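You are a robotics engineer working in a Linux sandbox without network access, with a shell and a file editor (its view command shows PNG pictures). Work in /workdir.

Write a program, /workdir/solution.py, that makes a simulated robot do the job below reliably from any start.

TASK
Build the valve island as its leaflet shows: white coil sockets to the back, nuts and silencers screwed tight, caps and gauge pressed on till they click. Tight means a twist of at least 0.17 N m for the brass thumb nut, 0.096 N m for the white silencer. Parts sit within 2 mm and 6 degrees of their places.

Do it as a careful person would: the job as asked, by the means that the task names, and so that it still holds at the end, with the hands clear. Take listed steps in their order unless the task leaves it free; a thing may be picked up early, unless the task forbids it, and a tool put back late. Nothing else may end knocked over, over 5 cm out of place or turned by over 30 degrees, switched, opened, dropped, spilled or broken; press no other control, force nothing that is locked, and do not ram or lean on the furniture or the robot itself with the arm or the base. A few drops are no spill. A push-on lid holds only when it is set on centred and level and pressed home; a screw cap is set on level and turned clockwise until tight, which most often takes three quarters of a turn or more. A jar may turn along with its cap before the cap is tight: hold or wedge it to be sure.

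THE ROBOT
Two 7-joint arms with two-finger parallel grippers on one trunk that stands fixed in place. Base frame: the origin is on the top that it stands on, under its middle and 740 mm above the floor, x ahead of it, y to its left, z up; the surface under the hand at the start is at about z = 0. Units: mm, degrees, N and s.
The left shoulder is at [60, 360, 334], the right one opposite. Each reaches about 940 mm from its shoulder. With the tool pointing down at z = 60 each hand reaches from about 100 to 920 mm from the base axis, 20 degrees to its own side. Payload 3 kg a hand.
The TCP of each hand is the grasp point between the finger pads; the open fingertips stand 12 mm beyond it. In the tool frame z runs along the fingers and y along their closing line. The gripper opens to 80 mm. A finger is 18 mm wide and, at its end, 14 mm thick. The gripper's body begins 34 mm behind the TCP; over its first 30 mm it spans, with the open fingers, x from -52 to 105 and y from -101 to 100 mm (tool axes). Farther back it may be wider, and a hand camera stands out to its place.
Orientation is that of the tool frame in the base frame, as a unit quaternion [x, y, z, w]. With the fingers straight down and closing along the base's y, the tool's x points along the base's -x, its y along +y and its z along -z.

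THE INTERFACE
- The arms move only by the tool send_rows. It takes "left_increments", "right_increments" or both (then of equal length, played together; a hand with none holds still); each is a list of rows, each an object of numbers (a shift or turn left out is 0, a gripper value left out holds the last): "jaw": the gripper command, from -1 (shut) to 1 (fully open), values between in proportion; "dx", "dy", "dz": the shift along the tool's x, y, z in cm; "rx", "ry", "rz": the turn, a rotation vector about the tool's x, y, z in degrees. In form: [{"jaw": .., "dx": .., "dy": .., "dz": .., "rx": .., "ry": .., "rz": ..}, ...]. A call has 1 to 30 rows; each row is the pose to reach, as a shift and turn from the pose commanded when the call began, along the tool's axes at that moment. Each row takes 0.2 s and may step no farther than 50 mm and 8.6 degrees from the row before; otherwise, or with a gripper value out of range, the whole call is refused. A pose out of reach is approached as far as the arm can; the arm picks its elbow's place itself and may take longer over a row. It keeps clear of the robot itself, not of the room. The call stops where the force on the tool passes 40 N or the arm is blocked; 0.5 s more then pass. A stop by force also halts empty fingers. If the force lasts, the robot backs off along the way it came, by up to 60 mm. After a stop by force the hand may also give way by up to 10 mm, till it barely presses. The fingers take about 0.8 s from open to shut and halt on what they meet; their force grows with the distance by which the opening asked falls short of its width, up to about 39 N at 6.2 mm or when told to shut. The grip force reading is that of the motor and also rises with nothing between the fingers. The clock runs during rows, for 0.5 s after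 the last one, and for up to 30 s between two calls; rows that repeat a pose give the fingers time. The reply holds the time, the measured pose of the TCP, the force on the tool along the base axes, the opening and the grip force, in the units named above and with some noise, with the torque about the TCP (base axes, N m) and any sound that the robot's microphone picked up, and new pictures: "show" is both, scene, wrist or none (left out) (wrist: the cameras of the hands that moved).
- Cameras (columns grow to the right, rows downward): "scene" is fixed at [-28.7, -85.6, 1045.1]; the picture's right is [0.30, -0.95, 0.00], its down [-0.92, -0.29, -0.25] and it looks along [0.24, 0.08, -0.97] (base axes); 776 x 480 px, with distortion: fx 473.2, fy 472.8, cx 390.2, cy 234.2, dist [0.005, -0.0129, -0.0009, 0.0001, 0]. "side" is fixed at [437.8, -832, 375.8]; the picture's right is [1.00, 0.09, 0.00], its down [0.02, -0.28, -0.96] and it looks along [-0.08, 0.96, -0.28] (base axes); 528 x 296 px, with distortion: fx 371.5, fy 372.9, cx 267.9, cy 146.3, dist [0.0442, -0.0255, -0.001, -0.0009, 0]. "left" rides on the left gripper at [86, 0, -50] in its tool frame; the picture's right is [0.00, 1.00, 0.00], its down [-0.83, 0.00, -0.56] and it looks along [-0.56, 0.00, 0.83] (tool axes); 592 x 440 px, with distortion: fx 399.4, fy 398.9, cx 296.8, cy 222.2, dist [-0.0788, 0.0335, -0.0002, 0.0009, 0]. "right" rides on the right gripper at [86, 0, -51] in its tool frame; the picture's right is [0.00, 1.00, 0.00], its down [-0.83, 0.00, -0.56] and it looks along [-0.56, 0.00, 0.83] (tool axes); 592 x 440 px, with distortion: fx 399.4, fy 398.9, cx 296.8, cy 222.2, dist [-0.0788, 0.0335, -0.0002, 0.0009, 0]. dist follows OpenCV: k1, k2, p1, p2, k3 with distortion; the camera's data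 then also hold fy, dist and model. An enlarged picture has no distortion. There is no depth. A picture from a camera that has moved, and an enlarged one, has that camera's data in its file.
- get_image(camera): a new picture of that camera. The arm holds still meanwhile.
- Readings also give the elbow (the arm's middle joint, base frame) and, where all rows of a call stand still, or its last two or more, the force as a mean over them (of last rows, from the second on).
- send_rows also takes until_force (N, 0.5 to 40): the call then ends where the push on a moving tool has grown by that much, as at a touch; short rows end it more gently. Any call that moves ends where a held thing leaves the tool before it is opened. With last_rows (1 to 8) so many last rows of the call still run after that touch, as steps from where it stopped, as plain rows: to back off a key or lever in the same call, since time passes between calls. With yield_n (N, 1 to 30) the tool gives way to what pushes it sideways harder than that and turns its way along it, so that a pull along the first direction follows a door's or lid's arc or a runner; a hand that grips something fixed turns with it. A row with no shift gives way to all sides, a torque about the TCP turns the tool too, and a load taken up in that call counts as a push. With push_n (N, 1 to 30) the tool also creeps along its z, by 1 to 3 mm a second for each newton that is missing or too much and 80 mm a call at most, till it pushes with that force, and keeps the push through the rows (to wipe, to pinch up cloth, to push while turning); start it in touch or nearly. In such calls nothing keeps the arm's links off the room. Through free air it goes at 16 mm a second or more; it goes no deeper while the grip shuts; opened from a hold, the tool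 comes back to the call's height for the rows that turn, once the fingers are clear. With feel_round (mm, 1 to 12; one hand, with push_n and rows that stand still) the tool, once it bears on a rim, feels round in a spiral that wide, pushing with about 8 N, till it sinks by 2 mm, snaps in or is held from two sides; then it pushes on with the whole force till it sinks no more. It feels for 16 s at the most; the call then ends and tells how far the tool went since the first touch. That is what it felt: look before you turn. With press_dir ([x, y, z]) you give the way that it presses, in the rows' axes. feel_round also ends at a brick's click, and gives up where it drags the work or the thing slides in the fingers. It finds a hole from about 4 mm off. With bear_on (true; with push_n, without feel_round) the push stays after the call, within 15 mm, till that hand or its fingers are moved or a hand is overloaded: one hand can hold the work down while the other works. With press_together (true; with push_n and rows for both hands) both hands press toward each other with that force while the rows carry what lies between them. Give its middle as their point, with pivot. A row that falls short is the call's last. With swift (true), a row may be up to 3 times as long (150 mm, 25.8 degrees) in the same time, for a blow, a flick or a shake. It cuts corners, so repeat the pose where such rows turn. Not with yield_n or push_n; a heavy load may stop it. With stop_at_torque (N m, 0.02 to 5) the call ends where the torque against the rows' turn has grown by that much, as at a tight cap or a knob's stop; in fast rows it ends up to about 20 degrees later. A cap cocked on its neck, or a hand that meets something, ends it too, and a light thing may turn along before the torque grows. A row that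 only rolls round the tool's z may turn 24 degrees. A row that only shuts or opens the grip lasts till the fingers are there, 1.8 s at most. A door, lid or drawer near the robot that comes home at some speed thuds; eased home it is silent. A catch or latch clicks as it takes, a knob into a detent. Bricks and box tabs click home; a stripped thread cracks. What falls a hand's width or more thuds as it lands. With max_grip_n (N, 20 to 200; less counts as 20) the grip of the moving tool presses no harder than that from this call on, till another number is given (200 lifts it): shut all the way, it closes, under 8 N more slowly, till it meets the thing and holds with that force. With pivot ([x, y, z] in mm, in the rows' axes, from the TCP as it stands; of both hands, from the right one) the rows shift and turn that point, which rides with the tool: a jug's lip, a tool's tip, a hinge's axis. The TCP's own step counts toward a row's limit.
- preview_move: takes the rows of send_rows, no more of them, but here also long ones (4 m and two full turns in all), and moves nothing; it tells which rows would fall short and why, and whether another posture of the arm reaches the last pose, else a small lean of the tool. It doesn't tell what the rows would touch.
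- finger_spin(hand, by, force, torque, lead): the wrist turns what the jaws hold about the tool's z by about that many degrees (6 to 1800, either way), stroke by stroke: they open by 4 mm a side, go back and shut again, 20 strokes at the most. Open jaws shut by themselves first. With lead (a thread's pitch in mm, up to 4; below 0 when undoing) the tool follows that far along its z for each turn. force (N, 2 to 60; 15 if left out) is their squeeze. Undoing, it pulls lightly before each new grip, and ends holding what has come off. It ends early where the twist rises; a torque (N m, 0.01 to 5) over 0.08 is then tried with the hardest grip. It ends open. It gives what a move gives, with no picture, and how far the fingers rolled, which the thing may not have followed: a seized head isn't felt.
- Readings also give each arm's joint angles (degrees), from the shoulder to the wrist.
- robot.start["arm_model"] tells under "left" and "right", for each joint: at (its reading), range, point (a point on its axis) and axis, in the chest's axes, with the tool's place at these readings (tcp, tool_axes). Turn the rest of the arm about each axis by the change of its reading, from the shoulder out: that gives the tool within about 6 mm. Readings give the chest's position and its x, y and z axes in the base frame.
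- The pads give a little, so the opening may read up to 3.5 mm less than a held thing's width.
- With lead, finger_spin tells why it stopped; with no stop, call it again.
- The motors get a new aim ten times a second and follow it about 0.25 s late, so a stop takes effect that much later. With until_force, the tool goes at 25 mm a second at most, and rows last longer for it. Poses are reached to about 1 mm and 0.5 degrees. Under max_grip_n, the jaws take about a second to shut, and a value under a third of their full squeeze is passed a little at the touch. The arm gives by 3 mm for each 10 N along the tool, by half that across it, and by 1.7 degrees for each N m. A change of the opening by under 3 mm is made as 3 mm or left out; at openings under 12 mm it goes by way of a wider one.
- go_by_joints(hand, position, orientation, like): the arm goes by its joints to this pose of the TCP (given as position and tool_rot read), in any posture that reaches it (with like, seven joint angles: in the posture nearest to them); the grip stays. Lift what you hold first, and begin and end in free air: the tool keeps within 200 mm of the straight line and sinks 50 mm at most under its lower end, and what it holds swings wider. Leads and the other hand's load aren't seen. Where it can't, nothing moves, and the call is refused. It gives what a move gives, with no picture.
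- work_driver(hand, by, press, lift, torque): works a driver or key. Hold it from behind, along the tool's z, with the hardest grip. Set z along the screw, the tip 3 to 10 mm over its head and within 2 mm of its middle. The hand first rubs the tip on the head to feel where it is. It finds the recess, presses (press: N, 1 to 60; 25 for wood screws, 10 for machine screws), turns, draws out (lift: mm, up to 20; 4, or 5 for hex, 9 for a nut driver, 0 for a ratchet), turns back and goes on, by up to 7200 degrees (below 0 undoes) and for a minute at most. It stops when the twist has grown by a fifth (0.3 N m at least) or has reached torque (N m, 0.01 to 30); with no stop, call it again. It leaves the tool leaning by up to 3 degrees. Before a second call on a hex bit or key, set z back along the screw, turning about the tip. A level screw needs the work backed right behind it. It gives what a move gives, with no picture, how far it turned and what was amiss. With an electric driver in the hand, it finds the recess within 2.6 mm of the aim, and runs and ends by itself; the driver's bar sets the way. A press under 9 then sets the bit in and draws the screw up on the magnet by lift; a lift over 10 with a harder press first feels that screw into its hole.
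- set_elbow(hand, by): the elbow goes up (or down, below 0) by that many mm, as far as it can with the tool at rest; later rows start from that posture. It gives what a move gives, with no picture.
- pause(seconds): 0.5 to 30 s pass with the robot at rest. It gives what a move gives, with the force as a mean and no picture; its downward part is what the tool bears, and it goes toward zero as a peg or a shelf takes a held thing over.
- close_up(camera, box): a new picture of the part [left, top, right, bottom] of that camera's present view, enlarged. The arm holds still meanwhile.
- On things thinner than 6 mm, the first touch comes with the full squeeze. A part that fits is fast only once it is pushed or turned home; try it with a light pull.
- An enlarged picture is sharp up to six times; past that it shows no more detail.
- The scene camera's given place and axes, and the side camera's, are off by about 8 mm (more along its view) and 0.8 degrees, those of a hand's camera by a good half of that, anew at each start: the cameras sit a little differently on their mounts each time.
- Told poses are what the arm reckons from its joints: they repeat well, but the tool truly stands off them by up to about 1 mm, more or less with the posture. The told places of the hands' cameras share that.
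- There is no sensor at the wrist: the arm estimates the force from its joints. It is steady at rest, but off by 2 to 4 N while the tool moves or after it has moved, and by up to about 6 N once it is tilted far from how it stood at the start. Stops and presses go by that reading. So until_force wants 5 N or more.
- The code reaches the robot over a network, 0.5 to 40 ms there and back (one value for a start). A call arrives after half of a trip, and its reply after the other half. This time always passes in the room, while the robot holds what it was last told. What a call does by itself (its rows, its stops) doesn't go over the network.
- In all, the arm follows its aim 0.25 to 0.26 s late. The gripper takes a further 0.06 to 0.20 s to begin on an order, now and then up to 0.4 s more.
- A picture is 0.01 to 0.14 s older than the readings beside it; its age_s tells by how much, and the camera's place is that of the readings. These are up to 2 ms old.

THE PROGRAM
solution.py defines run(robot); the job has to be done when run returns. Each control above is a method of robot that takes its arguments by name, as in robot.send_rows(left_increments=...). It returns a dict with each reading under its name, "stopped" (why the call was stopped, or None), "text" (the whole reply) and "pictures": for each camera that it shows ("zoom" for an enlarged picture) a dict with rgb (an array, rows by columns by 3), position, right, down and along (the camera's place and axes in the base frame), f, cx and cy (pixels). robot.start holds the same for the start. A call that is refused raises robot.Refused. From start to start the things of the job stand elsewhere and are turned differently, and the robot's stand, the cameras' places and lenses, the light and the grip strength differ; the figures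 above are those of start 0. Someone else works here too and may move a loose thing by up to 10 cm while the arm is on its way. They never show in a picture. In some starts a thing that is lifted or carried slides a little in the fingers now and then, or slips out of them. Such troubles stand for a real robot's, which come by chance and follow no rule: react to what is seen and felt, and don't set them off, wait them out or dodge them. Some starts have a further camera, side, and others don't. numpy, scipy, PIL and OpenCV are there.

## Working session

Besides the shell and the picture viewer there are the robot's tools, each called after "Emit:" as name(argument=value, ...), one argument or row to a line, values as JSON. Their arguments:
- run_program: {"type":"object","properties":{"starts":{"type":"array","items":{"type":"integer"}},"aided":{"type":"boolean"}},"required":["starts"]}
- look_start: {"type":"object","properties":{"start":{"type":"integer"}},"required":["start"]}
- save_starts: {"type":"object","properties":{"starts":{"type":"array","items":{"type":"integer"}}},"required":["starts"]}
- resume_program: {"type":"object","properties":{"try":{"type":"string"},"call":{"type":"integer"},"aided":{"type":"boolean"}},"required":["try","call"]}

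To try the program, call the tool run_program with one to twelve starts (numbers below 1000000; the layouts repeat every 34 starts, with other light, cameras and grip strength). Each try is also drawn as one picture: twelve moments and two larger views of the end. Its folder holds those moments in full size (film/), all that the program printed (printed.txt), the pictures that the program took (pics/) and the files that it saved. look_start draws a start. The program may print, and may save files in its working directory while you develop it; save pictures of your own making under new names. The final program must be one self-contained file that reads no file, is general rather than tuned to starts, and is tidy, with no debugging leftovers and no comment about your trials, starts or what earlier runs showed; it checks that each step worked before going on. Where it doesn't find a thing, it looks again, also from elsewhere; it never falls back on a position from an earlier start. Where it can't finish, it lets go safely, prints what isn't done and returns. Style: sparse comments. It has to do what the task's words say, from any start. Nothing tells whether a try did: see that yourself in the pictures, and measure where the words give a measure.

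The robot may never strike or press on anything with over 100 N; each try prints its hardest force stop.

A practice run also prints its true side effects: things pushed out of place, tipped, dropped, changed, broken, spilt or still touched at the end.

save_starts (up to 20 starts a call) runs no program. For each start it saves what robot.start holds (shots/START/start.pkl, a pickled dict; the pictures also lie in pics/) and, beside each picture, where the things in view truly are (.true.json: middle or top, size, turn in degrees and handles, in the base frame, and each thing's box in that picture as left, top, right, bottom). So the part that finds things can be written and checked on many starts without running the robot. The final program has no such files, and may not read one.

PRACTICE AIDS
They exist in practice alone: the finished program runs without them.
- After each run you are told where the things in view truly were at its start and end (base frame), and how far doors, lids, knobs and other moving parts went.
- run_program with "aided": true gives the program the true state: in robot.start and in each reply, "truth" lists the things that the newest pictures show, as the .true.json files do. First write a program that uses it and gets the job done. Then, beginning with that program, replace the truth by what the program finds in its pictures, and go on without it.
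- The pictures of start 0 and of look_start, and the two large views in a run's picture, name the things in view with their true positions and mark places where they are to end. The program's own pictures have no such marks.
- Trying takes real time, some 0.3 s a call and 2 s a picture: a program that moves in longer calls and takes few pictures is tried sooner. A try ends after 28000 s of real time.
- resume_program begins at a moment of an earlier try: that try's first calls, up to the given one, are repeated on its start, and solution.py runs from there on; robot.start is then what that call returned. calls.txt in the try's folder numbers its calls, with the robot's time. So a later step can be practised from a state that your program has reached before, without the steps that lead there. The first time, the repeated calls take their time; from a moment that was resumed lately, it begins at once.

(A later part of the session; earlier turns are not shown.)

```bash
cd /workdir; cat src/p9_finder.py; cat dev/t143.py
```

```text
# ---------------------------------------------------------------- keeping track of the parts

class Finder:
    def __init__(self, survey):
        self.survey, self.room, self.rig = survey, survey.room, survey.rig
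        self.lost, self.before = [], None

    def on_bench(self, points):
        local = apply(inv(self.room.island), points)
        clear = (points[:, 0] > -110) & (local[:, 1] < WALL) & (abs(local[:, 0]) < 600)
        for x, y, radius in [(0, 0, 50)] + [(*arm.shoulder[:2], 92) for arm in self.rig.arms.values()]:
            clear &= np.hypot(np.maximum(points[:, 0] - x, 0), points[:, 1] - y) > radius
        return clear

    def missing(self, name):
        held = [load[0] for load in self.room.loads.values() if load]
        return KINDS[name].count - sum(t.name == name for t in self.room.things + held)

    def supports(self, name, fallen, near=None, radius=1e4):
        """The levels that a part may lie on, each with a test for the points that are on it and near enough."""
        room = self.room
        levels = [(room.table, None)]
        if name in ("seal", "bar"):
            levels = [(room.table + RAILS, None)] + levels * fallen
        if fallen and name != "holder":
            for support, height in (("manifold", 0), ("rack", 5), ("holder", 15)):
                levels += [(t.T[2, 3] + height, t) for t in room.named(support)]
        for level, support in levels:
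            def where(points):
                keep = self.on_bench(points)
                if near is not None:
                    keep &= np.linalg.norm((points - near)[:, :2], axis=1) < radius
                if support:
                    keep &= support.shape.depth(apply(inv(support.T), points * (1, 1, 0) + (level - 2) * UP)) < 10
                return keep

            yield level, where

    def spot(self, views, name, fallen=False, near=None, radius=1e4):
        """What may be further parts of that name in these views, the best first."""
        room, found = self.room, []
        known = [t for t in room.things if t.name != "strangers" and not (t.name == "rack" and name == "bar")]
        for level, where in self.supports(name, fallen, near, radius):
            if KINDS[name].patches:
                found += candidates(views, name, known, level, where, fallen, max(1, self.missing(name)))
            else:
                found += find_drilled(views, name, known, level, where)
        found += [self.beside_seal(views, seal) for seal in room.slots[:2] if name == "bar"]
        for holder in room.named("holder") if name in IN_HOLDER else ():
            for x in HOLDER_HOLES:
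                there = Thing(name, holder.T @ shift(x, 0, 15) @ IN_HOLDER[name])
                found.append(self.refit(views, there, (1, 1, 0.5 if name == "silencer" else 4, 0.01, 0.01, 30)))
        found = [t for t in found if not any(overlap(t, k) for k in room.named(name))]
        return sorted(found, key=lambda t: -t.score)

    def beside_seal(self, views, seal):
        """The bar in its own place in the rack, which lends it some credit."""
        best = max((self.refit(views, Thing("bar", seal @ shift(x, y)), slack=4.0)
                    for x in (-78, -26, 26, 78) for y in (-RACK_GAP, RACK_GAP)), key=lambda t: t.score)
        return Thing("bar", best.T, best.score + 0.08 * (best.score > LIKELY))

    def refit(self, views, thing, free=ON_TABLE, slack=2.0, aside=None):
        """The thing as the best of these views have it, if it is within about slack of where it was."""
        others, best = posed(self.room.others(thing, aside)), Thing(thing.name, thing.T, 0.0)
        top = thing.centre + UP * (apply(thing.T, thing.shape.corners)[:, 2].max() - thing.centre[2])
        views = best_views(views, top, others) if len(views) > 1 else views
        spins = (0, 20, 40) if thing.name == "silencer" and tilt_of(thing.T) < 30 else (0,)
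        for spin in spins if views else ():
            scale = max(1.0, views[0].focal[0] / np.linalg.norm(views[0].eye - top))
            T = fit(views, thing.shape, thing.T @ turn("z", spin), others, free,
                    spreads=np.geomspace(slack * scale, 1, 5))
            best = max(best, Thing(thing.name, T, rate(views, thing.shape, T, others)), key=lambda t: t.score)
        return best

    def accept(self, thing):
        room = self.room
        room.replace([], [thing])
        if thing.name == "bar" and abs(thing.T[2, 3] - room.table - RAILS) < 1:
            back = thing.T @ turn("z", 0 if thing.T[:3, 1] @ room.island[:3, 1] > 0 else 180)
            room.replace(room.named("rack"), [Thing("rack", back @ shift(0, -RACK_GAP, -RAILS))])

    def convincing(self, thing):
        dark = "black" in KINDS[thing.name].patches
        return thing.score > (SURE if thing.name == "bar" else 0.5 if dark else LIKELY)

    def take_stock(self):
        room, views = self.room, self.survey.views
        room.replace(room.named("leaflet"), [find_leaflet(views, room.island, (-380, -100)),
                                             find_leaflet(views, room.island, (440, 520))])
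        doubts = {}
        for name in KINDS:
            for thing in self.spot(views, name):
                if self.missing(name) and not any(overlap(thing, t) for t in room.named(name)):
                    if self.convincing(thing):
                        self.accept(thing)
                    else:
                        doubts.setdefault(name, thing.centre)
            room.slots = [seal.T for seal in room.named("seal")]
        for name in KINDS:
            if name == "bar" and room.slots:
                doubts[name] = np.mean(room.slots, axis=0)[:3, 3]
            while self.missing(name) and self.search(name, doubts.pop(name, None), fallen=False):
                pass
            room.slots = [seal.T for seal in room.named("seal")]
        room.replace([], find_strangers(views, room.island, room.things))
        self.before = self.survey.overview(), posed(room.things)

    def close_look(self, point, earlier=()):
        """A near view of that point, from a hand that has an easy way to it and from another side than earlier."""
        room, rig, options = self.room, self.rig, []
        for hand, yaw, slant in itertools.product(HANDS, range(0, 360, 30), (10, 30)):
            T = rig.gaze(hand, point, yaw, 240, slant)
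            q, cost, _ = room.postures(hand, T, 10)
            eye = (T @ rig.cameras[hand].mount)[:3, 3]
            if len(q) and min(room.hand_gaps(T, 80)) > 20:
                blocked = any(t.shape.hides(apply(inv(t.T), [point + 15 * UP]), apply(inv(t.T), eye))[0]
                              for t in room.things if np.linalg.norm(t.centre - point) > 10)
                again = any(unit(view.eye - point) @ unit(eye - point) > 0.8 for view in earlier)
                way = np.abs(q[0] - rig.joints(hand)).max() / 40
                options.append((cost[0] + 10 * blocked + 10 * again + way, hand, T, q[0]))
        for _, hand, T, q in sorted(options, key=lambda o: o[0])[:4]:
            try:
                return self.survey.look_from(hand, q, T)
            except Trouble:
                continue
        return None

    def changes(self):
        """Places where the scene camera shows something new since the stocktaking that no known move explains."""
        (old, then), new, now = self.before, self.survey.overview(), posed(self.room.things)
        change = np.log(new.smooth + 8) - np.log(old.smooth + 8)
        change = np.linalg.norm(change - np.median(change, axis=(0, 1)), axis=2) > 0.3
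        was_odd, is_odd = (np.linalg.norm(np.log((view.smooth + 8) / (cv2.medianBlur(view.rgb, 41) + 8.0)), axis=2)
                           for view in (old, new))
        change = cv2.morphologyEx(np.uint8(change & (is_odd > 0.6 * was_odd)), cv2.MORPH_OPEN, np.ones((3, 3)))
        rows, cols = np.nonzero(change)
        pixels, out = np.c_[cols, rows], []
        moved = [apply(T, shape.cloud) for first, second in ((then, now), (now, then)) for shape, T in first
                 if not any(s is shape and alike(T, S, 4, 180) for s, S in second)]
        if len(pixels):
            points = new.on_level(pixels, self.room.table + 12)
            apart = cKDTree(new.project(np.vstack(moved + [[0, 0, 0]]))).query(pixels)[0]
            keep = self.on_bench(points) & (apart > 17 * new.focal[0] / new.eye[2]) & ~new.hidden(points)
            points = points[keep]
            while len(points) > 5 and len(out) < 4:
                out.append(points[np.argmax(cKDTree(points).query_ball_point(points, 15, return_length=True))])
                points = points[np.linalg.norm(points - out[-1], axis=1) > 80]
        return out

    def leads(self, name, near, fallen):
        """Places where a part of that name may be: near, then where something has changed, then by wide views."""
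        spots, views = self.survey.spots, []
        wanted = np.ones(len(spots))
        if near is None:
            for view in self.survey.views:
                wanted[self.survey.visible(view, spots)] *= 0.6
        else:
            yield np.r_[near[:2], self.room.table + 15]
            wanted += 60 * np.exp(-0.5 * (np.linalg.norm(spots - near, axis=1) / 70) ** 2)
        if self.before:
            yield from sorted(self.changes(), key=lambda p: 0 if near is None else np.linalg.norm(p - near))
        for _ in range(8):
            views.append(self.survey.next_view(wanted))
            hints = [t for lying in {False, fallen} for t in self.spot(views[-2:], name, lying) if t.score > 0.33]
            yield from (t.centre for t in sorted(hints, key=lambda t: -t.score)[:2])

    def turned_over(self, view, part):
        """Some parts look much the same either way up. Once such a part has fallen, each near view adds to the
        evidence, and its pose is turned over when that speaks against it."""
        if part.way_up is None or part.attached or part.name not in ("coil", "block", "cap", "nut"):
            return False
        others, middle = posed(self.room.others(part)), shift(z=part.shape.middle[2])
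        twin = self.refit([view], Thing(part.name, part.T @ middle @ FLIP @ inv(middle)), slack=3.0, aside=part)
        if part.name == "coil":
            part.way_up += socket_rise(view, part.T, others) * (1 - (unit(view.eye - part.centre) @ part.T[:3, 2]) ** 2)
        else:
            this, that = (t.score + hole_credit(view, t.shape, t.T, others)
                          for t in (self.refit([view], part, slack=3.0), twin))
            part.way_up += this - that
        if part.way_up > -0.02:
            return False
        part.T, part.way_up = twin.T, -part.way_up
        self.room.update()
        return True

    def lying(self, views, name, point, fallen):
        """The part of that name that lies flat near that point; in doubt a view from a second side is added."""
        radius = 110
        while (found := self.spot(views, name, fallen, point, radius)) and found[0].score > 0.25:
            best = found[0]
            if len(views) > 1:
                if best.score < SURE and fallen:
                    tilted = self.refit(views, best, (5, 5, 5, 10, 10, 10), 3.0)
                    best = tilted if tilted.score > best.score + 0.1 else best
                return best if self.convincing(best) else None
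            if best.score > 0.68 and views[0].inside(views[0].project(apply(best.T, best.shape.corners))).mean() > 0.9:
                return best
            point, radius = best.centre, 45
            if (view := self.close_look(point, views)) is None:
                break
            views.append(view)
            self.refresh(view, point)
        return None

    def leaning(self, views, name, point):
        """The same for a part that leans on something."""
        first, known = views[0], [t for t in self.room.things if t.name not in ("strangers", "fittings")]

        def match(seeing, pixel, level):
            found = match_leaning(seeing, first, pixel, name, level, posed(known))
            clear = found and not any(overlap(found, t, 7 if t.loose else 5) for t in known)
            return found if clear else Thing(name, None, 0.0)

        hints = [(match([first], pixel, level), level) for level, where in self.supports(name, True, point, 110)
                 for _, _, pixel in seeds_for([first], name, known, level, where)[:3 if level == self.room.table else 1]]
        hint, level = max(hints, key=lambda h: h[0].score, default=(None, None))
        if hint and hint.score > LIKELY and (view := self.close_look(hint.centre, [first])):
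            views.append(view)
            found = match([first, view], first.project(hint.centre), level)
            return found if found.score > 0.52 else None
        return None

    def inspect(self, name, point, fallen):
        """Looks from close by for a part of that name near that point."""
        if (view := self.close_look(point)) is None:
            return None
        self.refresh(view, point)
        views = [view]
        found = self.lying(views, name, point, fallen)
        if fallen and KINDS[name].patches and not (found and found.score > SURE):
            found = max(filter(None, (found, self.leaning(views, name, point))), key=lambda t: t.score, default=None)
        if found and fallen:
            found.way_up = 0.1 * found.T[2, 2]
            for view in views:
                self.turned_over(view, found)
        return found

    def search(self, name, near=None, fallen=True):
        """Looks about until a further part of that name is found."""
        tried = []
        try:
            for point in self.leads(name, near, fallen):
                if all(np.linalg.norm(point - p) > 20 for p in tried):
                    tried.append(point)
                    if found := self.inspect(name, point, fallen):
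                        self.accept(found)
                        return found
        except Trouble as trouble:
            print(f"Looking for the {name}: {trouble}")
        return None

    def lose(self, thing):
        self.room.replace([thing], [])
        self.lost.append(thing)

    def refresh(self, view, point, but=None):
        """Brings the loose things round that point up to date from a near view; those not there are lost."""
        room = self.room
        for thing in room.others(but):
            if thing.loose and np.linalg.norm(thing.centre - point) < 130 \
                    and Outline(view, thing.shape, thing.T, posed(room.others(thing))).share > 0.7:
                seen = self.refit([view], thing, slack=3.0)
                if self.convincing(seen):
                    thing.T, thing.score = seen.T, seen.score
                elif seen.score < 0.15 and not thing.steady:
                    self.lose(thing)
        room.update()

    def confirm(self, view, part):
        """Makes sure from a near view that the part and its neighbours are where they are thought to be."""
        if self.turned_over(view, part):
            raise Trouble(f"the {part.name} is the other way up")
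        seen = self.refit([view], part, slack=3.0)
        if self.convincing(seen) or (seen.score > 0.33 and alike(seen.T, part.T, 2.5, 5)):
            part.T, part.score = seen.T, seen.score
        elif part.steady or part.attached:
            part.steady = False
        else:
            self.lose(part)
        self.refresh(view, part.centre, part)
        if self.lost:
            raise Trouble(f"the {self.lost[0].name} is not where it was")

    def find_lost(self):
        while self.lost:
            self.lost.sort(key=lambda t: t.name != "holder")
            thing = self.lost.pop(0)
            if self.missing(thing.name) and (found := self.search(thing.name, thing.centre)):
                found.steady = np.linalg.norm(found.centre - thing.centre) < 3

    def in_hand(self, view, part, held, hold):
        """The pose of the load in the tool's axes as this view has it, and how well that is borne out."""
        shape, T, others = part.shape, view.tool @ held, posed(self.room.things)
        axes = turn("z", line_yaw(view.tool[:3, 1]))[:3, :3]
        spin = 4 if hold.line is None and KINDS[part.name].period != ROUND else 0.3
        grip, about = pose(apply(T, hold.point), axes), shift(*hold.point)

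        def slide(pitch, angle, drop, step, blur):
            start = shift(z=-drop) @ grip @ turn("y", pitch) @ inv(grip) @ T @ about @ turn("z", angle) @ inv(about)
            return best_slide(view, shape, start, np.arange(-8, 8, step)[:, None] * UP, blur, others)

        def settle(start, *free):
            found = fit([view], shape, start, others, free, axes, (5, 4, 3, 2, 1.5, 1), pivot=hold.point)
            risen = max(apply(found, hold.point)[2] - grip[2, 3], 0)
            return rate([view], shape, found, others) - 0.02 * risen, found

        (score, best), margin = settle(T, 0.5, 0.3, 0.3, 0.3, 0.8, spin), 0.06
        for pitch in (0, -7, 7, -16, 16):
            slid = settle(slide(pitch, 0, 2, 0.4, 0.5)[1], 2, 0.3, 2, 1.5, 3, max(spin, 1.5))
            if slid[0] > max(score + margin, 0.5):
                (score, best), margin = slid, 0.02
            if score > 0.7:
                break
        for others in (others, []) if score < 0.3 else ():
            starts = [slide(pitch, angle, drop, 1.0, 1.5) for pitch in (0, -12, 12, -25, 25) for drop in (2, 14, 26)
                      for angle in (range(0, 360, 10) if spin > 1 else [0])]
            for _, start in sorted(starts, key=lambda s: -s[0])[:10]:
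                slid = settle(start, 3, 0.3, 3, 1.5, 6, 6)
                if slid[0] > max(score + 0.05, 0.38):
                    score, best = slid
        return (inv(view.tool) @ best if score > 0.3 else held), score

    def drift(self, view, berth, load=()):
        """What takes the berth from where it is thought to be to where this view has it."""
        base = berth.base
        group = [t for t in self.room.things if t.fitted and base.name == "manifold"]
        others = posed(self.room.others(base, *group)) + list(load)
        free = (1, 1, 0.25, 0.03, 0.03, 0.25) if base.name == "manifold" else (3, 3, 0.25, 0.03, 0.03, 2)
        T = fit([view], base.shape, base.T, others, free, spreads=(4, 3, 2, 1.5, 1), riders=posed(group))
        return T @ inv(base.T)

    def at_berth(self, view, part, berth):
        """The part that was set on the berth, as this view has it."""
        drift = self.drift(view, berth, [(part.shape, part.T)])
        home, spin = drift @ part.T, 0.01 if KINDS[part.name].period == ROUND and part.name != "silencer" else 5
        _, high = best_slide(view, part.shape, home, np.arange(0, berth.entry + 1, 0.4)[:, None] * UP, 0.5,
                             posed(self.room.others(part)))
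        seen, raised = (self.refit([view], Thing(part.name, T), (0.5, 0.5, 2, 2, 2, spin), aside=part)
                        for T in (home, high))
        seen = raised if raised.score > seen.score + 0.1 else seen
        return Thing(part.name, inv(drift) @ seen.T, seen.score)

    def askew(self, views, part, entry):
        """The part as these views have it if it has caught on something, up to entry over its place."""
        others, steps = posed(self.room.others(part)), np.arange(-10, 10.1, 1.0)
        slides = np.array([(x, y, 0) for x in steps for y in steps])
        yaws = (0,) if KINDS[part.name].period == ROUND else (-9, 0, 9)
        leans = itertools.product((-12, -6, 0, 6, 12), (-14, -7, 0, 7, 14), yaws, np.linspace(2, entry, 1 + int(entry / 7)))
        starts = [best_slide(views[-1], part.shape, part.T @ twist(np.r_[0, 0, z, a, b, yaw]), slides, 1.0, others)
                  for a, b, yaw, z in leans]
        found = [Thing(part.name, T) for _, T in sorted(starts, key=lambda s: -s[0])[:12]]
        for count in (4, 1):
            found = [self.refit(views, thing, (4, 4, 4, 6, 6, 6), 4.0, part) for thing in found]
            found = sorted(found, key=lambda t: -t.score)[:count]
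        return found[0]
from lib import *
np.set_printoptions(precision=1)
P=Past('014_start83')
V={n:P.at(n) for n in (247,249,322,324,348,378,381) if n in P.pics}
import lib
ml=match_leaning
def spy(vs,*a):
    r=ml(vs,*a);print('   ml',len(vs),a[3].round(),r and (r.centre,round(tilt_of(r.T)),round(float(r.score),2)));return r
lib.match_leaning=spy
for seq in ([378,381,249],[249,247,247],[324,322,322],[381,378,378],[348,322,322]):
    P.at(249);room=P.room;room.allows=lambda h,T:True;F=P.F;it=iter(seq);F.close_look=lambda p,e=():(print('  look',p),V[next(it)])[1]
    t=time.time();x=F.inspect('block',np.array([287,295,15.]),True);print(x and (x.centre,round(tilt_of(x.T)),round(x.score,2),x.way_up),round(time.time()-t),flush=True);r=x or globals().get('r')
F.accept(r);pl=Planner(room);berth=[b for b in leaflet_steps(room) if b.name=='block'][0]
for i in range(4):
    t=time.time();p=pl.next_move([r],berth);print(p and (p.hand,round(tilt_of(p.pick.T@DOWN)),p.hold,p.pick.opening,round(p.cost),p.berth is berth,p.goal[:3,3],round(tilt_of(p.goal))),round(time.time()-t),flush=True)
    if not p or p.berth is berth: break
    r.T=p.berth.settled(p.goal);room.update()
```

```bash
cd /workdir; cat src/pb_work.py src/pc_job.py
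```

```text
# ---------------------------------------------------------------- handling the parts

PECKS = [(0, 0), (1.3, 0), (-1.3, 0), (0, 1.3), (0, -1.3), (2.6, 0), (-2.6, 0), (3.9, 0), (-3.9, 0)]


class Worker:
    def __init__(self, finder):
        self.finder, self.room, self.rig = finder, finder.room, finder.rig
        self.planner, self.hold, self.source = Planner(self.room), None, None

    def rise(self, hand, least=0.0):
        rig, T, opening, load = self.rig, self.rig.tool(hand), self.rig.opening(hand), self.room.loads[hand]
        low = apply(T, bounds(opening, load)[:, BOX_CORNERS])[..., 2].min() - self.room.table
        if low < 125:
            start, high, _, _ = self.room.way_up(hand, rig.joints(hand), T, opening, load, max(least, 45 - low, 3))
            rig.back_off(hand, shift(z=3) @ T, start, high)

    def lower(self, hand, *goals, force=TOUCH, step=2.5):
        """Goes gently through the goals; gives how far above the last one the tool was stopped.
        As the force is only an estimate, a touch counts once it has come twice in the same place."""
        height = np.inf
        for _ in range(5):
            stopped = self.rig.glide(hand, *goals, step=step, until_force=force)["stopped"] or ""
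            T = self.rig.tool(hand)
            before, height = height, (T - goals[-1])[2, 3]
            if "as was asked" not in stopped or before - height < 0.7 or height < 0.3:
                break
            goals = [goal for goal in goals if goal[2, 3] < T[2, 3]]
        return height

    def feel(self, hand, force):
        """Feels round for the way in, and pushes down with that force."""
        down = -self.rig.tool(hand)[2, :3]
        self.rig.call("send_rows", **{hand + "_increments": [{"dz": 0.0}] * 3}, push_n=force, feel_round=4,
                      press_dir=down.tolist())

    def peck(self, hand, T, entry, depth, force):
        """Lowers the tool to depth over T, and a little aside as long as the load stays on the rim, at entry.
        Gives the height over T at which it has gone in, or None."""
        axes, heights = turn("z", line_yaw(T[:3, 1]))[:3, :3], []

        def dip(x, y):
            at = shift(*axes @ (x, y, 0)) @ T
            if heights:
                top = max(heights) + 3
                self.rig.glide(hand, shift(z=top - heights[-1]) @ self.rig.tool(hand), shift(z=top) @ at, step=4)
            heights.append(self.lower(hand, shift(z=depth) @ at, force=force, step=1.5) + depth)
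            self.check_load(hand)

        for x, y in PECKS:
            dip(x, y)
            if heights[-1] < entry - 1.7 or heights[-1] < max(heights) - 2.5:
                return heights[-1]
            if min(heights) > entry + 5:
                return None
        dip(*PECKS[np.argmin(heights) if np.ptp(heights) > 1.5 else 0])
        return heights[-1] if heights[-1] < max(heights) - 2.5 else None

    def go_over(self, hand, stance, height=45.0):
        """Brings the tool to that height over the stance."""
        rig, room, above = self.rig, self.room, self.room.over(stance.T, height)
        room.park(other(hand))
        try:
            room.travel(hand, stance.q_high, stance.high)
            self.check_load(hand)
            if not rig.can_glide(hand, above, stance.T):
                if (q := room.follow(hand, stance.q, above, rig.opening(hand))) is not None:
                    room.travel(hand, q, above)
                if not rig.can_glide(hand, above, stance.T):
                    raise Trouble("the arm cannot go down there")
        except Trouble:
            self.check_load(hand)
            self.planner.failed += [(hand, stance.T)] * 2
            raise
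        return above

    def grips_load(self, hand):
        width = self.hold.width
        return (0.5 * width if self.hold.rough else width - 4.5) < self.rig.opening(hand) < width + 2.5

    def check_load(self, hand):
        load = self.room.loads[hand]
        if load and self.rig.opening(hand) < 2.5:
            part, self.room.loads[hand] = load[0], None
            part.T = self.rig.tool(hand) @ load[1]
            self.finder.lost.append(part)
            raise Trouble(f"the {part.name} slipped out of the fingers")

    def close_in(self, plan):
        """Brings the hand over the part for a last look; gives the tool's pose at the part."""
        rig, hand, part, stance, before = self.rig, plan.hand, plan.part, plan.pick, plan.part.T
        rig.jaws(hand, stance.opening)
        rig.glide(hand, self.go_over(hand, stance) @ shift(z=-30))
        self.finder.confirm(rig.look(hand), part)
        if stands_round(part) or plan.hold is RAKE:
            return shift(*(part.T - before)[:3, 3]) @ stance.T
        return part.T @ inv(before) @ stance.T

    def rake(self, plan):
        hand, stroke = plan.hand, shift(*(plan.goal - plan.part.T)[:3, 3])
        T = self.close_in(plan)
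        self.planner.failed.append((hand, T))
        if self.lower(hand, self.room.over(T, 40), T) < 4:
            self.rig.glide(hand, stroke @ self.rig.tool(hand), step=3, until_force=15)
        plan.part.T = shift(*(self.rig.tool(hand) - T)[:2, 3]) @ plan.part.T
        self.finder.lose(plan.part)
        self.withdraw(hand, 80)

    def grip(self, plan):
        rig, room, hand, part, stance = self.rig, self.room, plan.hand, plan.part, plan.pick
        T, self.hold, self.planner.need = self.close_in(plan), plan.hold, 0.0
        fresh = self.planner.clearance(T, plan.hold.width, 1.0)
        try:
            if fresh is None:
                raise Trouble(f"no room for the fingers at the {part.name}")
            if fresh.opening != stance.opening:
                rig.jaws(hand, fresh.opening)
            if self.lower(hand, room.over(fresh.T, 40), fresh.T) > 2:
                raise Trouble(f"the hand met something at the {part.name}")
            rig.jaws(hand, 0)
            if not self.grips_load(hand):
                rig.jaws(hand, max(fresh.opening, rig.opening(hand) + 6))
                raise Trouble(f"the {part.name} was not gripped")
        except Trouble:
            self.planner.failed.append((hand, T))
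            raise
        held = inv(rig.tool(hand)) @ part.T
        held[1, 3] -= apply(held, plan.hold.point)[1]
        room.loads[hand], self.source = (part, held), copy.copy(stance)
        self.source.T, self.source.opening = rig.tool(hand), fresh.opening
        room.replace([part], [])

    def aim(self, hand, berth, goal, by_eye):
        """Looks at load and berth together; gives the tool's pose with the load at goal, and a stance for it
        unless the load has shifted too far in the fingers."""
        part, before = self.room.loads[hand]
        view = self.rig.look(hand)
        held = self.finder.in_hand(view, part, before, self.hold)[0] if by_eye else before
        self.room.loads[hand] = (part, held)
        T = self.finder.drift(view, berth, [(part.shape, view.tool @ held)]) @ goal @ inv(held)
        for self.planner.need in (0.9, -0.8) if alike(inv(held), inv(before), 9, 12) else ():
            if stance := self.planner.clearance(goal @ inv(held), self.hold.width, berth.drop + 1):
                return T, stance
        return T, None

    def descend(self, hand, stance, height=0.0):
        """Brings the load to that height over the stance, the last part of the way by feel."""
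        self.rig.glide(hand, self.go_over(hand, stance, max(45, height + 30)))
        self.lower(hand, shift(z=height) @ stance.T, step=5)
        self.check_load(hand)

    def unload(self, hand, T):
        """From now on the load counts as a thing that lies at T."""
        part = self.room.loads[hand][0]
        part.T, self.room.loads[hand] = T, None
        self.room.replace([], [part])

    def withdraw(self, hand, opening):
        self.rig.jaws(hand, opening)
        above = self.room.over(self.rig.tool(hand), 45)
        self.rig.back_off(hand, above, above @ shift(z=-30), step=12)

    def set_down(self, hand, stance, T):
        self.descend(hand, stance)
        self.unload(hand, T)
        self.withdraw(hand, stance.opening)

    def put_plan(self, hand, berth):
        self.rise(hand, 45)
        self.check_load(hand)
        return self.planner.put_held(hand, self.room.loads[hand][1], self.hold.width, berth)

    def insert(self, hand, berth):
        """Brings the load into the berth; gives its pose at home, the tool's pose with it there, and the stance."""
        loads, gripped, by_eye = self.room.loads, self.room.loads[hand], True
        for _ in range(3):
            goal, planned = self.put_plan(hand, berth)
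            self.descend(hand, planned, berth.entry + 12 - planned.lift)
            T, stance = self.aim(hand, berth, goal, by_eye)
            if stance:
                self.lower(hand, shift(z=berth.entry + 3) @ T)
                if berth.seat(self, hand, T, stance):
                    return goal, shift(*(self.rig.tool(hand) - T)[:2, 3]) @ T, stance
                self.planner.failed.append((hand, T))
                # A small shift in the fingers may have been seen wrongly, so the next try goes by the grip.
                by_eye = alike(loads[hand][1], gripped[1], 1.5, 2) or not alike(loads[hand][1], gripped[1], 9, 9)
                loads[hand] = loads[hand] if by_eye else gripped
        raise Trouble(f"the {berth.name} does not go in")

    def verify(self, hand, part, berth, tolerance):
        """Makes sure by eye that the part sits at home."""
        views = [self.rig.look(hand)]
        seen = self.finder.at_berth(views[0], part, berth)
        if seen.score < 0.33:
            self.rise(hand)
            if view := self.finder.close_look(part.centre):
                views.append(view)
                seen = max(seen, self.finder.at_berth(view, part, berth), key=lambda t: t.score)
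        if seen.score < 0.33 and not part.attached:
            askew = self.finder.askew(views, part, berth.entry)
            if self.finder.convincing(askew):
                seen = askew
            elif seen.score < 0.25:
                self.finder.lose(part)
                raise Trouble(f"the {part.name} did not stay in its place")
        off = untwist(inv(part.T) @ seen.T)
        off[2], off[5] = max(off[2], 0), off[5] * (KINDS[part.name].period != ROUND)
        if self.finder.convincing(seen) and (np.linalg.norm(off[:3]) > tolerance or np.linalg.norm(off[3:]) > 5):
            part.doubts += 1
            if part.doubts < 3:
                part.T = shift(z=off[2]) @ part.T if part.attached else seen.T
                self.room.update()
                raise Trouble(f"the {part.name} is not home")
            print(f"The {part.name} may not be quite home.")
        return off, seen.score

    def move(self, plan):
        hand, part, berth = plan.hand, plan.part, plan.berth
        if plan.hold is RAKE:
            return self.rake(plan)
        self.grip(plan)
        if plan.place is plan.pick:
            goal, stance = pose(berth.T[:3, 3], part.T[:3, :3]), self.source
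            T = shift(z=(goal - part.T)[2, 3]) @ stance.T
        elif berth.base is None:
            goal, stance = self.put_plan(hand, berth)
            self.set_down(hand, stance, berth.settled(goal))
            if plan.hold.rough or stance.lift > 7:
                self.finder.lose(part)
            return
        else:
            goal, T, stance = self.insert(hand, berth)
        self.unload(hand, goal)
        # Touch tells better than the eye that a part has gone all the way down its pins or its stem.
        part.steady, felt_home = True, not berth.fastened and (self.rig.tool(hand) - T)[2, 3] < 1.9
        try:
            berth.fasten(self, hand, part, T, stance)
        finally:
            self.withdraw(hand, stance.opening)
        self.verify(hand, part, berth, 3.5 if felt_home else 1.9)

    def put_back(self, hand):
        """Sets the load down where it was taken, or failing that on a free spot, or on whatever is under it."""
        part, held = self.room.loads[hand]
        rests = [None] if alike(self.source.T @ held, part.T, 3, 5) else []
        rests += [Rest(part, spot, round(tilt_of(part.T))) for spot in self.planner.free_spots(part)[:3]]
        for rest in rests:
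            try:
                self.rise(hand, 45)
                goal, stance = self.put_plan(hand, rest) if rest else (part.T, self.source)
                self.set_down(hand, stance, rest.settled(goal) if rest else goal)
            except Trouble as trouble:
                print(f"Putting the {part.name} down: {trouble}")
            if self.room.loads[hand] is None:
                return
        T = self.rig.tool(hand)
        self.lower(hand, shift(z=self.room.table - T[2, 3]) @ T, force=6)
        self.unload(hand, self.rig.tool(hand) @ held)
        self.finder.lose(part)
        self.withdraw(hand, self.hold.width + 12)

    def clear_hands(self):
        for hand in HANDS:
            if self.room.loads[hand]:
                self.put_back(hand)
            self.rise(hand)

    def clear_way(self, steps):
        """Takes away the parts that the next steps would shut in."""
        for _ in range(8):
            try:
                self.clear_hands()
                self.finder.find_lost()
                if (plan := self.planner.clearing_move(steps)) is None:
                    return
                self.move(plan)
            except Trouble as trouble:
                print(f"Clearing the way: {trouble}")

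    def fit_part(self, berth):
        """Gets a part of the berth's kind home in it, in as many moves and tries as that takes."""
        second_looks = 2
        for _ in range(24):
            try:
                self.clear_hands()
                self.finder.find_lost()
                parts = self.room.named(berth.name)
                parts = ([t for t in parts if t.attached and berth.has(t)] or [t for t in parts if t.loose]
                         or [self.finder.search(berth.name)])
                if parts[0] is None:
                    print(f"No {berth.name} was found.")
                    return False
                plan = self.planner.next_move(parts, berth)
                if plan is None:
                    if (second_looks := second_looks - 1) < 0:
                        return False
                    self.planner.start_afresh()
                    for part in parts:
                        if not part.attached:
                            self.finder.lose(part)
                    raise Trouble("the hands cannot get at it")
                self.move(plan)
                if plan.berth is berth:
                    plan.part.fitted = True
                    return True
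            except Trouble as trouble:
                print(f"{berth.name}: {trouble}")
        return False


# ---------------------------------------------------------------- the job

class PressFit(Berth):
    fastened = True

    def seat(self, worker, hand, T, stance):
        worker.rig.sounds.clear()
        return worker.peck(hand, T, self.entry, -4, 6) is not None

    def fasten(self, worker, hand, part, T, stance):
        """Presses till it clicks: first in the grip, then with the shut fingers on its top."""
        rig = worker.rig

        def press(*forces):
            for force in (*forces, None):
                if any(word in sound for sound in rig.sounds for word in ("snap", "click")):
                    rig.sounds.clear()
                    return True
                if force:
                    rig.glide(hand, shift(z=-20) @ rig.tool(hand), step=1.2, until_force=force)
            return False

        part.attached = press(22, 34, 34)
        if not part.attached:
            rig.jaws(hand, stance.opening)
            top = apply(self.T, part.shape.corners)[:, 2].max()
            above = pose((*self.T[:2, 3], top + 34), rig.tool(hand)[:3, :3])
            rig.glide(hand, pose((*T[:2, 3], top + 34), above[:3, :3]), above, step=10)
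            rig.jaws(hand, 0)
            worker.lower(hand, shift(z=-24) @ above, force=6)
            part.attached = press(36)
            rig.back_off(hand, above, step=10)
        if not part.attached:
            raise Trouble(f"the {self.name} did not click")


class Thread(Berth):
    """The part drops in as far as loose over its place before the thread takes. It is turned by stroke degrees
    at a time, in a grip of that squeeze."""

    fastened, pitch = True, 1.0

    def __init__(self, name, T, base, entry, loose, stroke, squeeze, torque):
        super().__init__(name, T, base, entry, 0.0, min(stroke, 90))
        self.loose, self.stroke, self.squeeze, self.torque = loose, stroke, squeeze, torque

    def seat(self, worker, hand, T, stance):
        return worker.peck(hand, T, self.entry, 0, 6) is not None

    def spin(self, rig, hand, T, by):
        """Turns the part; gives how far, and whether the twist was reached."""
        start = rig.tool(hand)
        reply = rig.call("finger_spin", hand=hand, by=by, force=self.squeeze, torque=self.torque, lead=self.pitch)
        if reply["stopped"] and "twist" not in reply["stopped"]:
            raise Trouble(f"the {self.name} could not be turned ({reply['stopped']})")
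        end = rig.tool(hand)
        height = np.clip((end - T)[2, 3], 0, self.loose + 1)
        rig.glide(hand, pose(T[:3, 3] + height * UP, (start if by <= self.sweep else end)[:3, :3]))
        return reply["fingers rolled"], bool(reply["stopped"])

    def fasten(self, worker, hand, part, T, stance):
        """Turns till the twist is there twice running."""
        part.attached, turned, was_tight = True, 0.0, False
        while turned < 360 * (self.loose / self.pitch + 3):
            rolled, tight = self.spin(worker.rig, hand, T, 60 if was_tight else self.stroke)
            if tight and was_tight:
                return
            turned, was_tight = turned + max(rolled, 30), tight
        raise Trouble(f"the {self.name} does not get tight")


class FirstNut(Thread):
    """Stops just clear of the bar: tightened alone, the nut would tip the bar up over the nearest valve."""

    def fasten(self, worker, hand, part, T, stance):
        rig, bar = worker.rig, None

        def at(height, u=0.0):
            return pose(T[:3, 3] + height * UP + u * self.T[:3, 0], rig.tool(hand)[:3, :3])

        def touch(u):
            rig.glide(hand, at(32, u), step=12)
            height = worker.lower(hand, at(-6, u), force=6, step=1.5)
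            rig.back_off(hand, at(32, u), step=12)
            return height

        gap = 0.0 if part.attached else min((rig.tool(hand) - T)[2, 3], self.loose + 0.5) - 1.5
        part.attached = True
        for _ in range(5):
            by = 360 * (gap - 0.5) / self.pitch
            while by > 30:
                rolled, tight = self.spin(rig, hand, T, min(by, self.stroke))
                by = 0 if tight else by - max(rolled, 30)
            rig.jaws(hand, stance.opening)
            rig.glide(hand, at(32), step=12)
            rig.jaws(hand, 0)
            bar = touch(54) if bar is None else bar
            gap = touch(0) - bar - part.shape.corners[:, 2].max()
            if gap < 1.1:
                return
            rig.jaws(hand, stance.opening)
            worker.lower(hand, at(gap), step=5)
        raise Trouble("the nut does not go down its stud")


def leaflet_steps(room):
    island, base = room.island, room.named("manifold")[0]

    def at(u, v, z):
        return island @ shift(u, v, z), base

    valves = dict(zip(("blue valve", "red valve", "block", "green valve"), STATIONS))
    stems = [u for name, u in valves.items() if name != "block"]
    steps = [Berth("seal", *at(u, 0, 0), entry=12, drop=7) for u in STATIONS]
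    # The block has no stem to take it by, so it goes in while its neighbours' stems are not yet in the way.
    steps += [Berth(name, *at(valves[name], 0, 5), entry=7) for name in sorted(valves, key="block".__ne__)]
    steps += [Berth("bar", *at(0, STUDS[0][1], 37), entry=18.5, drop=3)]
    steps += [kind("nut", *at(*STUDS[side], 45), entry=10.5, loose=6.5, stroke=540, squeeze=40, torque=0.24)
              for kind, side in ((FirstNut, 0), (Thread, 1), (Thread, 0))]
    steps += [Berth("coil", *at(u, STEM_BACK, 37), entry=37, drop=3) for u in stems]
    steps += [PressFit("cap", *at(u, STEM_BACK, 65), entry=9, drop=0) for u in stems]
    steps += [Thread("silencer", *at(*port, 0), entry=8, loose=4, stroke=60, squeeze=25, torque=0.135)
              for port in EXHAUSTS]
    return steps + [PressFit("gauge", *at(*GAUGE_PORT, -10), entry=10, drop=0)]


def run(robot):
    room = Room(Rig(robot))
    survey = Survey(room)
    worker, steps = Worker(Finder(survey)), None
    try:
        survey.explore()
        worker.finder.take_stock()
        steps = leaflet_steps(room)
        while steps:
            worker.clear_way(steps)
            if not worker.fit_part(steps[0]):
                break
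            steps.pop(0)
    except Trouble as trouble:
        print(f"Stopped: {trouble}")
    try:
        worker.clear_hands()
        for hand in HANDS:
            room.park(hand)
    except Trouble as trouble:
        print(f"The hands could not be parked: {trouble}")
    if steps is None or steps:
        print("Not done:", "everything" if steps is None else ", ".join(step.name for step in steps))
```

```bash
cd /workdir; cat src/p5_find.py; cat dev/t121.py
```

```text
# ---------------------------------------------------------------- finding things

SURE, LIKELY = 0.58, 0.42


def plan_view(view, frame, xs, ys):
    """The picture as seen square-on in the frame's xy plane, rows along ys, and where it is valid."""
    x, y = np.meshgrid(xs, ys)
    uv = view.project(apply(frame, np.stack([x, y, 0 * x], -1)))
    return view.sample(view.smooth, uv), view.inside(uv)


def spot_manifold(view, level):
    """How well the twelve port dots are found at that level in one picture, and the island's frame."""
    xs, ys = np.arange(-650.0, 350.0), np.arange(130.0, 480.0)
    base = shift(z=level) @ turn("z", -90)
    flat, valid = plan_view(view, base, xs, ys)
    grey = np.log(flat.mean(2) + 8)
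    dark = cv2.morphologyEx(grey, cv2.MORPH_BLACKHAT, cv2.getStructuringElement(cv2.MORPH_ELLIPSE, (13, 13)))
    dark = (dark * valid).astype(np.float32)
    best = (0.0, None)
    for angle in np.arange(-21.0, 22.0, 3.0):
        pattern = np.zeros((91, 151), np.float32)
        for x, y, _ in apply(turn("z", angle), np.c_[PORTS, np.zeros(12)]):
            cv2.circle(pattern, (round(16 * (75 + x)), round(16 * (45 + y))), 44, 1.0, -1, shift=4)
        pattern = cv2.GaussianBlur(pattern, (0, 0), 1.3)
        match = cv2.matchTemplate(dark, pattern, cv2.TM_CCOEFF_NORMED)
        match *= cv2.matchTemplate(dark, pattern / pattern.sum(), cv2.TM_CCORR) > 0.08
        _, score, _, (col, row) = cv2.minMaxLoc(match)
        if score > best[0]:
            best = (score, base @ shift(xs[col + 75], ys[row + 45]) @ turn("z", angle))
    return best


def patches(view, tone, size, z):
    """Pixels in the middle of patches of that tone and about that size, and how clear each is."""
    key = (tone, size)
    if key not in view.cache:
        plane = np.float32(view.tones[TONES.index(tone)] == 100)
        colours = view.colours
        if tone == "black":
            feature = plane * (np.clip(-colours.mean(2), 0, 1) + np.clip(4 * (colours @ (1, 0, -1) + 0.1), 0, 0.5))
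        elif tone == "white":
            feature = np.clip(colours.mean(2), -0.5, 1)
        else:
            feature = plane
        reach = (view.eye[2] - z) / max(-view.frame[2, 2], 0.5)
        sigma = 0.3 * size * view.focal[0] / reach
        near, wide = (cv2.GaussianBlur(np.float32(feature), (0, 0), s) for s in (sigma, 2 * sigma))
        peak = near - (1.0 if tone == "white" else 0.5) * wide
        top = (peak == cv2.dilate(peak, np.ones((int(3 * sigma) | 1,) * 2))) & (peak > 0.1)
        rows, cols = np.nonzero(top & (cv2.blur(plane, (int(2 * sigma) | 1,) * 2) > 0.35))
        view.cache[key] = np.c_[cols, rows], peak[rows, cols] * (2.0 if tone == "white" else 1.0)
    return view.cache[key]


def best_views(views, point, others, count=3):
    """The views that show that point best."""
    merits = []
    for view in views:
        off = view.eye - point
        if off[2] > 0.45 * np.linalg.norm(off) and view.inside(view.project(point), 4):
            near = point + np.array([[0, 0, 0], [12, 0, 0], [-12, 0, 0], [0, 12, 0], [0, -12, 0]])
            clear = (view.inside(view.project(near)) & ~view.hidden(near, others)).mean()
            merits.append((clear ** 2 * off[2] / (off @ off), view))
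    return [view for merit, view in sorted(merits, key=lambda m: -m[0])[:count] if merit > 0]


def attitudes(name, fallen):
    """The orientations to try for a part."""
    kind = KINDS[name]
    rests = [np.eye(4)] + (kind.fallen if fallen else [])
    if name == "silencer" and not fallen:
        rests = kind.fallen[:1]
    out = []
    for rest in rests:
        standing = abs(rest[2, 2]) > 0.99
        span = kind.period if standing or name == "block" else 360
        out += [turn("z", yaw) @ rest for yaw in range(0, span, 15)]
    return out


def match_patch(views, view, pixel, name, level, others, fallen):
    """The best pose for a part that lies on that level and shows some of itself at that pixel of the view."""
    shape, guesses = SHAPES[name], []
    reach = min(shape.radius, 26)
    slides = np.array([(x, y, 0) for x in np.arange(-26, 27, 2.0) for y in np.arange(-26, 27, 2.0)
                       if np.hypot(x, y) <= reach])
    for R in attitudes(name, fallen):
        T = resting(shape, R, level)
        middle = apply(T, shape.skin[shape.skin_tones > 0, 0].mean(0))
        T = shift(*(view.on_level(pixel, middle[2] + 5)[0] - middle)[:2]) @ T
        guesses.append(best_slide(view, shape, T, slides, 1.4))
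    guesses.sort(key=lambda g: -g[0])
    best = None
    for merit, T in guesses[:6 if fallen else 4]:
        if merit < max(0.3, 0.8 * guesses[0][0]) or (best and best.score > SURE):
            break
        scale = max(1.0, view.focal[0] / np.linalg.norm(view.eye - T[:3, 3]))
        T = fit([view], shape, T, others, spreads=np.geomspace(2.5 * scale, 1.2, 4))
        if rate([view], shape, T, others) > 0.25:
            T = fit(views, shape, T, others, spreads=(2.5, 1.5, 1))
            score = rate(views, shape, T, others)
            if best is None or score > best.score:
                best = Thing(name, T, score)
    return best


def all_attitudes(name):
    """Orientations all round, some 20 degrees apart."""
    n, period = np.arange(110) + 0.5, KINDS[name].period
    return [turn("z", 137.508 * k) @ turn("y", np.degrees(np.arccos(1 - k / 55))) @ turn("z", spin)
            for k in n for spin in range(0, period, 20)]


def match_leaning(views, view, pixel, name, level, others):
    """The same for a part that leans on something in any attitude; it takes two views to tell how high it lies."""
    shape, guesses, free = SHAPES[name], [], (5, 5, 5, 12, 12, 12)
    slides = np.array([(x, y, 0) for x in np.arange(-21, 22, 3.0) for y in np.arange(-21, 22, 3.0)])
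    for R in all_attitudes(name):
        T = resting(shape, R, level + 6)
        middle = apply(T, shape.skin[shape.skin_tones > 0, 0].mean(0))
        T = shift(*(view.on_level(pixel, middle[2] + 5)[0] - middle)[:2]) @ T
        guesses.append(best_slide(view, shape, T, slides, 2.0, others))
    spreads = np.geomspace(4 * view.focal[0] / np.linalg.norm(view.eye - T[:3, 3]), 1.2, 5)
    poses = [fit([view], shape, T, others, free, spreads=spreads) for _, T in sorted(guesses, key=lambda g: -g[0])[:40]]
    found = []
    for T in sorted(poses, key=lambda T: -rate([view], shape, T, others))[:8]:
        along = np.arange(-15, 45, 1.5)[:, None] * unit(view.eye - apply(T, shape.middle))
        for second in views:
            T = T if second is view else best_slide(second, shape, T, along, 2.0, others)[1]
        T = fit(views, shape, T, others, free, spreads=spreads)
        if apply(T, shape.corners)[:, 2].min() > level - 3:
            found.append(Thing(name, T, rate(views, shape, T, others)))
    return max(found, key=lambda t: t.score, default=None)


def overlap(a, b, by=3):
    """Whether two things would take up the same room."""
    apart = np.linalg.norm(a.centre - b.centre)
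    if apart > a.shape.radius + b.shape.radius:
        return False
    return apart < 12 or b.shape.depth(apply(inv(b.T) @ a.T, a.shape.cloud)).min() < -by


def seeds_for(views, name, known, level, where):
    """Patches that may be a part of that name, as point, view and pixel; the likeliest first."""
    others, seeds, ranks = posed(known), [], []
    height = level + min(1.2 * SHAPES[name].middle[2], 25)
    for tone, size in KINDS[name].patches.items():
        mine, strengths = [], []
        for view in views:
            pixels, strength = patches(view, tone, size, height)
            if len(pixels):
                points = view.on_level(pixels, height)
                keep = view.inside(pixels, 5) & where(points) & (unit(view.eye - points)[:, 2] > 0.5)
                keep[keep] = ~view.hidden(points[keep], others)
                mine += [(p, view, px) for p, px in zip(points[keep], pixels[keep])]
                strengths += list(strength[keep])
        # A true patch shows in every view of its place.
        points, votes, chances = np.array([s[0] for s in mine]), np.zeros(len(mine)), np.zeros(len(mine))
        for view in views if mine else ():
            shown = view.inside(view.project(points), 15) & (unit(view.eye - points)[:, 2] > 0.55)
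            shown[shown] = ~view.hidden(points[shown], others)
            near = np.linalg.norm(points[:, None] - points, axis=2) < 16
            vote = (near * np.array([s[1] is view for s in mine]) * strengths).max(1)
            votes, chances = votes + vote, chances + (shown | (vote > 0))
        seeds += mine
        ranks += [vote / (chance + 0.3) * unit(s[1].eye - s[0])[2] for vote, chance, s in zip(votes, chances, mine)]
    return [seeds[i] for i in np.argsort(ranks)[::-1]]


def candidates(views, name, known, level, where, fallen=False, enough=1):
    """Places where a part of that name may lie on that level, the best first; where tests points."""
    others, found, tried = posed(known), [], []
    for point, view, pixel in seeds_for(views, name, known, level, where):
        sure = [t for t in found if t.score > SURE]
        if len(sure) >= enough or len(tried) >= 45:
            break
        if any(t.shape.depth(apply(inv(t.T), point)) < 8 for t in sure) \
                or sum(np.linalg.norm(p - point) < 16 for p in tried) >= 2:
            continue
        tried.append(point)
        thing = match_patch(best_views(views, point, others), view, pixel, name, level, others, fallen)
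        if thing and thing.score > 0.25 and not any(overlap(thing, t, 7 if fallen and t.loose else 3)
                                                    for t in known if t.name != "fittings"):
            found.append(thing)
    kept = []
    for thing in sorted(found, key=lambda t: -t.score):
        if not any(overlap(thing, t) for t in kept):
            kept.append(thing)
    return kept


def find_drilled(views, name, known, level, where):
    """A grey bar or block on that level, by the two dark holes farthest apart in its top."""
    shape, others, guesses = SHAPES[name], posed(known), []
    top, span = level + shape.corners[:, 2].max(), {"bar": 176.0, "holder": 120.6}[name]
    for view in views:
        light = view.colours.mean(2)
        size = int(14 * view.focal[0] / (view.eye[2] - top)) | 1
        dark = cv2.morphologyEx(light, cv2.MORPH_BLACKHAT, np.ones((size, size)))
        dark = cv2.GaussianBlur(dark, (0, 0), size / 8)
        rows, cols = np.nonzero((dark == cv2.dilate(dark, np.ones((size, size)))) & (dark > 0.17))
        if len(rows) < 2:
            continue
        dots = view.on_level(np.c_[cols, rows], top)
        keep = where(dots) & (unit(view.eye - dots)[:, 2] > 0.5)
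        keep[keep] = ~view.hidden(dots[keep], others)
        dots, depths = dots[keep], dark[rows, cols][keep]
        for i, j in zip(*np.nonzero(np.triu(abs(np.linalg.norm(dots[:, None] - dots, axis=2) - span) < 4))):
            way = dots[j] - dots[i]
            between = view.project(dots[i] + np.r_[0.1:0.35:6j, 0.65:0.9:6j][:, None] * way)
            between = view.sample(view.colours, between)
            if between.mean(1).min() > -0.2 and np.linalg.norm(between @ CHROMA.T, axis=1).max() < 0.35:
                T = shift(*(dots[i] + way / 2)[:2], level) @ turn("z", np.degrees(np.arctan2(way[1], way[0])))
                guesses.append((min(depths[i], depths[j]) - 0.6 * between.mean(1).std(), view, T))
    best = Thing(name, None, 0.0)
    for _, view, T in sorted(guesses, key=lambda g: -g[0])[:40]:
        T = fit([view], shape, T, others, spreads=(2, 1))
        if best.score < SURE and rate([view], shape, T, others) > 0.4:
            seeing = best_views(views, apply(T, shape.middle) + 12 * UP, others)
            T = fit(seeing, shape, T, others, spreads=(3, 2, 1))
            best = max(best, Thing(name, T, rate(seeing, shape, T, others)), key=lambda t: t.score)
    return [best] if best.score > LIKELY else []


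def find_leaflet(views, island, lefts):
    """A leaflet standing behind the island, with its left end somewhere in that range."""
    rim = np.array([(u, 5, 9) for u in np.linspace(-200, 200, 17)]
                   + [(u, 0.5 * r, 0.866 * r) for u in (-203, 203) for r in (30, 60, 90, 120)])
    mat = np.array([(u, -6, 0) for u in np.linspace(-200, 200, 17)]
                   + [(u, v, 0) for u in (-217, 217) for v in (0, 5, 10, 15)])
    guesses = np.array([island @ shift(u + 210, v, -DECK) @ turn("z", yaw) for u in np.arange(*lefts, 6.0)
                        for v in range(120, 280, 5) for yaw in (-6, -4, -2, 0, 2, 4, 6)])
    points = np.einsum("nij,pj->npi", guesses[:, :3, :3], np.vstack([rim, mat])) + guesses[:, None, :3, 3]
    total = np.zeros(len(guesses))
    for view in views:
        uv = view.project(points)
        light, seen = np.clip(view.sample(view.colours.mean(2), uv), 0, 0.6), view.inside(uv)
        total += ((light[:, :len(rim)] - light[:, len(rim):]) * seen[:, :len(rim)] * seen[:, len(rim):]).sum(1)
    T = fit(views, SHAPES["leaflet"], guesses[np.argmax(total)], spreads=(3, 2, 1))
    return Thing("leaflet", T, total.max())


def find_strangers(views, island, known):
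    """Whatever stands on the neighbour's mat, as round posts."""
    xs, ys = np.arange(424.0, 640.0, 2), np.arange(-100.0, 200.0, 2)
    frame = island @ shift(z=12 - DECK)
    points = apply(frame, np.stack([*np.meshgrid(xs, ys), np.zeros((len(ys), len(xs)))], -1))
    odd, seen = np.zeros(points.shape[:2]), np.zeros(points.shape[:2])
    for view in views:
        uv = view.project(points)
        valid = view.inside(uv) & (unit(view.eye - points)[..., 2] > 0.65)
        valid[valid] = ~view.hidden(points[valid], posed(known))
        if valid.sum() > 2000:
            colours = view.sample(view.colours, uv)
            off = colours - np.median(colours[valid], axis=0)
            differs = (np.linalg.norm(off @ CHROMA.T, axis=2) > 0.1) | (abs(off.mean(2) + 0.15) > 0.45)
            odd, seen = odd + valid * differs, seen + valid
    taken = cv2.morphologyEx((odd > 0.6 * seen).astype(np.uint8), cv2.MORPH_CLOSE, np.ones((5, 5)))
    depth, posts = 2 * cv2.distanceTransform(np.pad(taken, 1), cv2.DIST_L2, 5)[1:-1, 1:-1], []
    while depth.max() > 11:
        _, radius, _, (col, row) = cv2.minMaxLoc(depth)
        posts.append(rod(2 * radius + 2, -DECK, 2, at=(xs[col], ys[row])))
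        cv2.circle(depth, (col, row), int(radius / 2) + 2, 0, -1)
    return [Thing("strangers", island, shape=Shape(posts, (), 3.0))] if posts else []
from lib import *
import collections
np.set_printoptions(precision=0)
run,name=sys.argv[1:3];at=np.array(eval(sys.argv[3]),float)
P=Past(run);n=[x['n'] for x in P.S if x['tag']=='step'][int(sys.argv[4]) if len(sys.argv)>4 else 0];P.at(n);room=P.room;room.allows=lambda h,T:True
pl=Planner(room);part=min(room.named(name),key=lambda t:np.linalg.norm(t.centre[:2]-at));print(part.centre,[(t.name,t.centre) for t in room.others(part) if np.linalg.norm(t.centre-part.centre)<120])
for rough in(0,1):
    C=collections.Counter();ex={}
    for base,hold,T in pl.grips(part,rough):
        st=pl.clearance(T,hold.width,3. if rough else 5.)
        if not st: C['room']+=1;continue
        for h in HANDS:
            q=room.rig.arms[h].postures(st.T,6.)
            if not len(q): k='ik'
            else:
                g,s=room.arm_gaps(h,q,st.opening)
                k='gap' if g.max()<=0 else 'spare' if np.minimum(g,s+DOUBT).max()<=0 else 'ok' if pl.posture(h,copy.copy(st),None,0) else 'way'
                ex.setdefault((h,k),[]).append((round(tilt_of(T@DOWN)),round(heading_of(T)),round(g.max()),round(s.max())))
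            C[h,k]+=1
    print(rough,dict(C));[print(k,v[:6]) for k,v in ex.items()]
```

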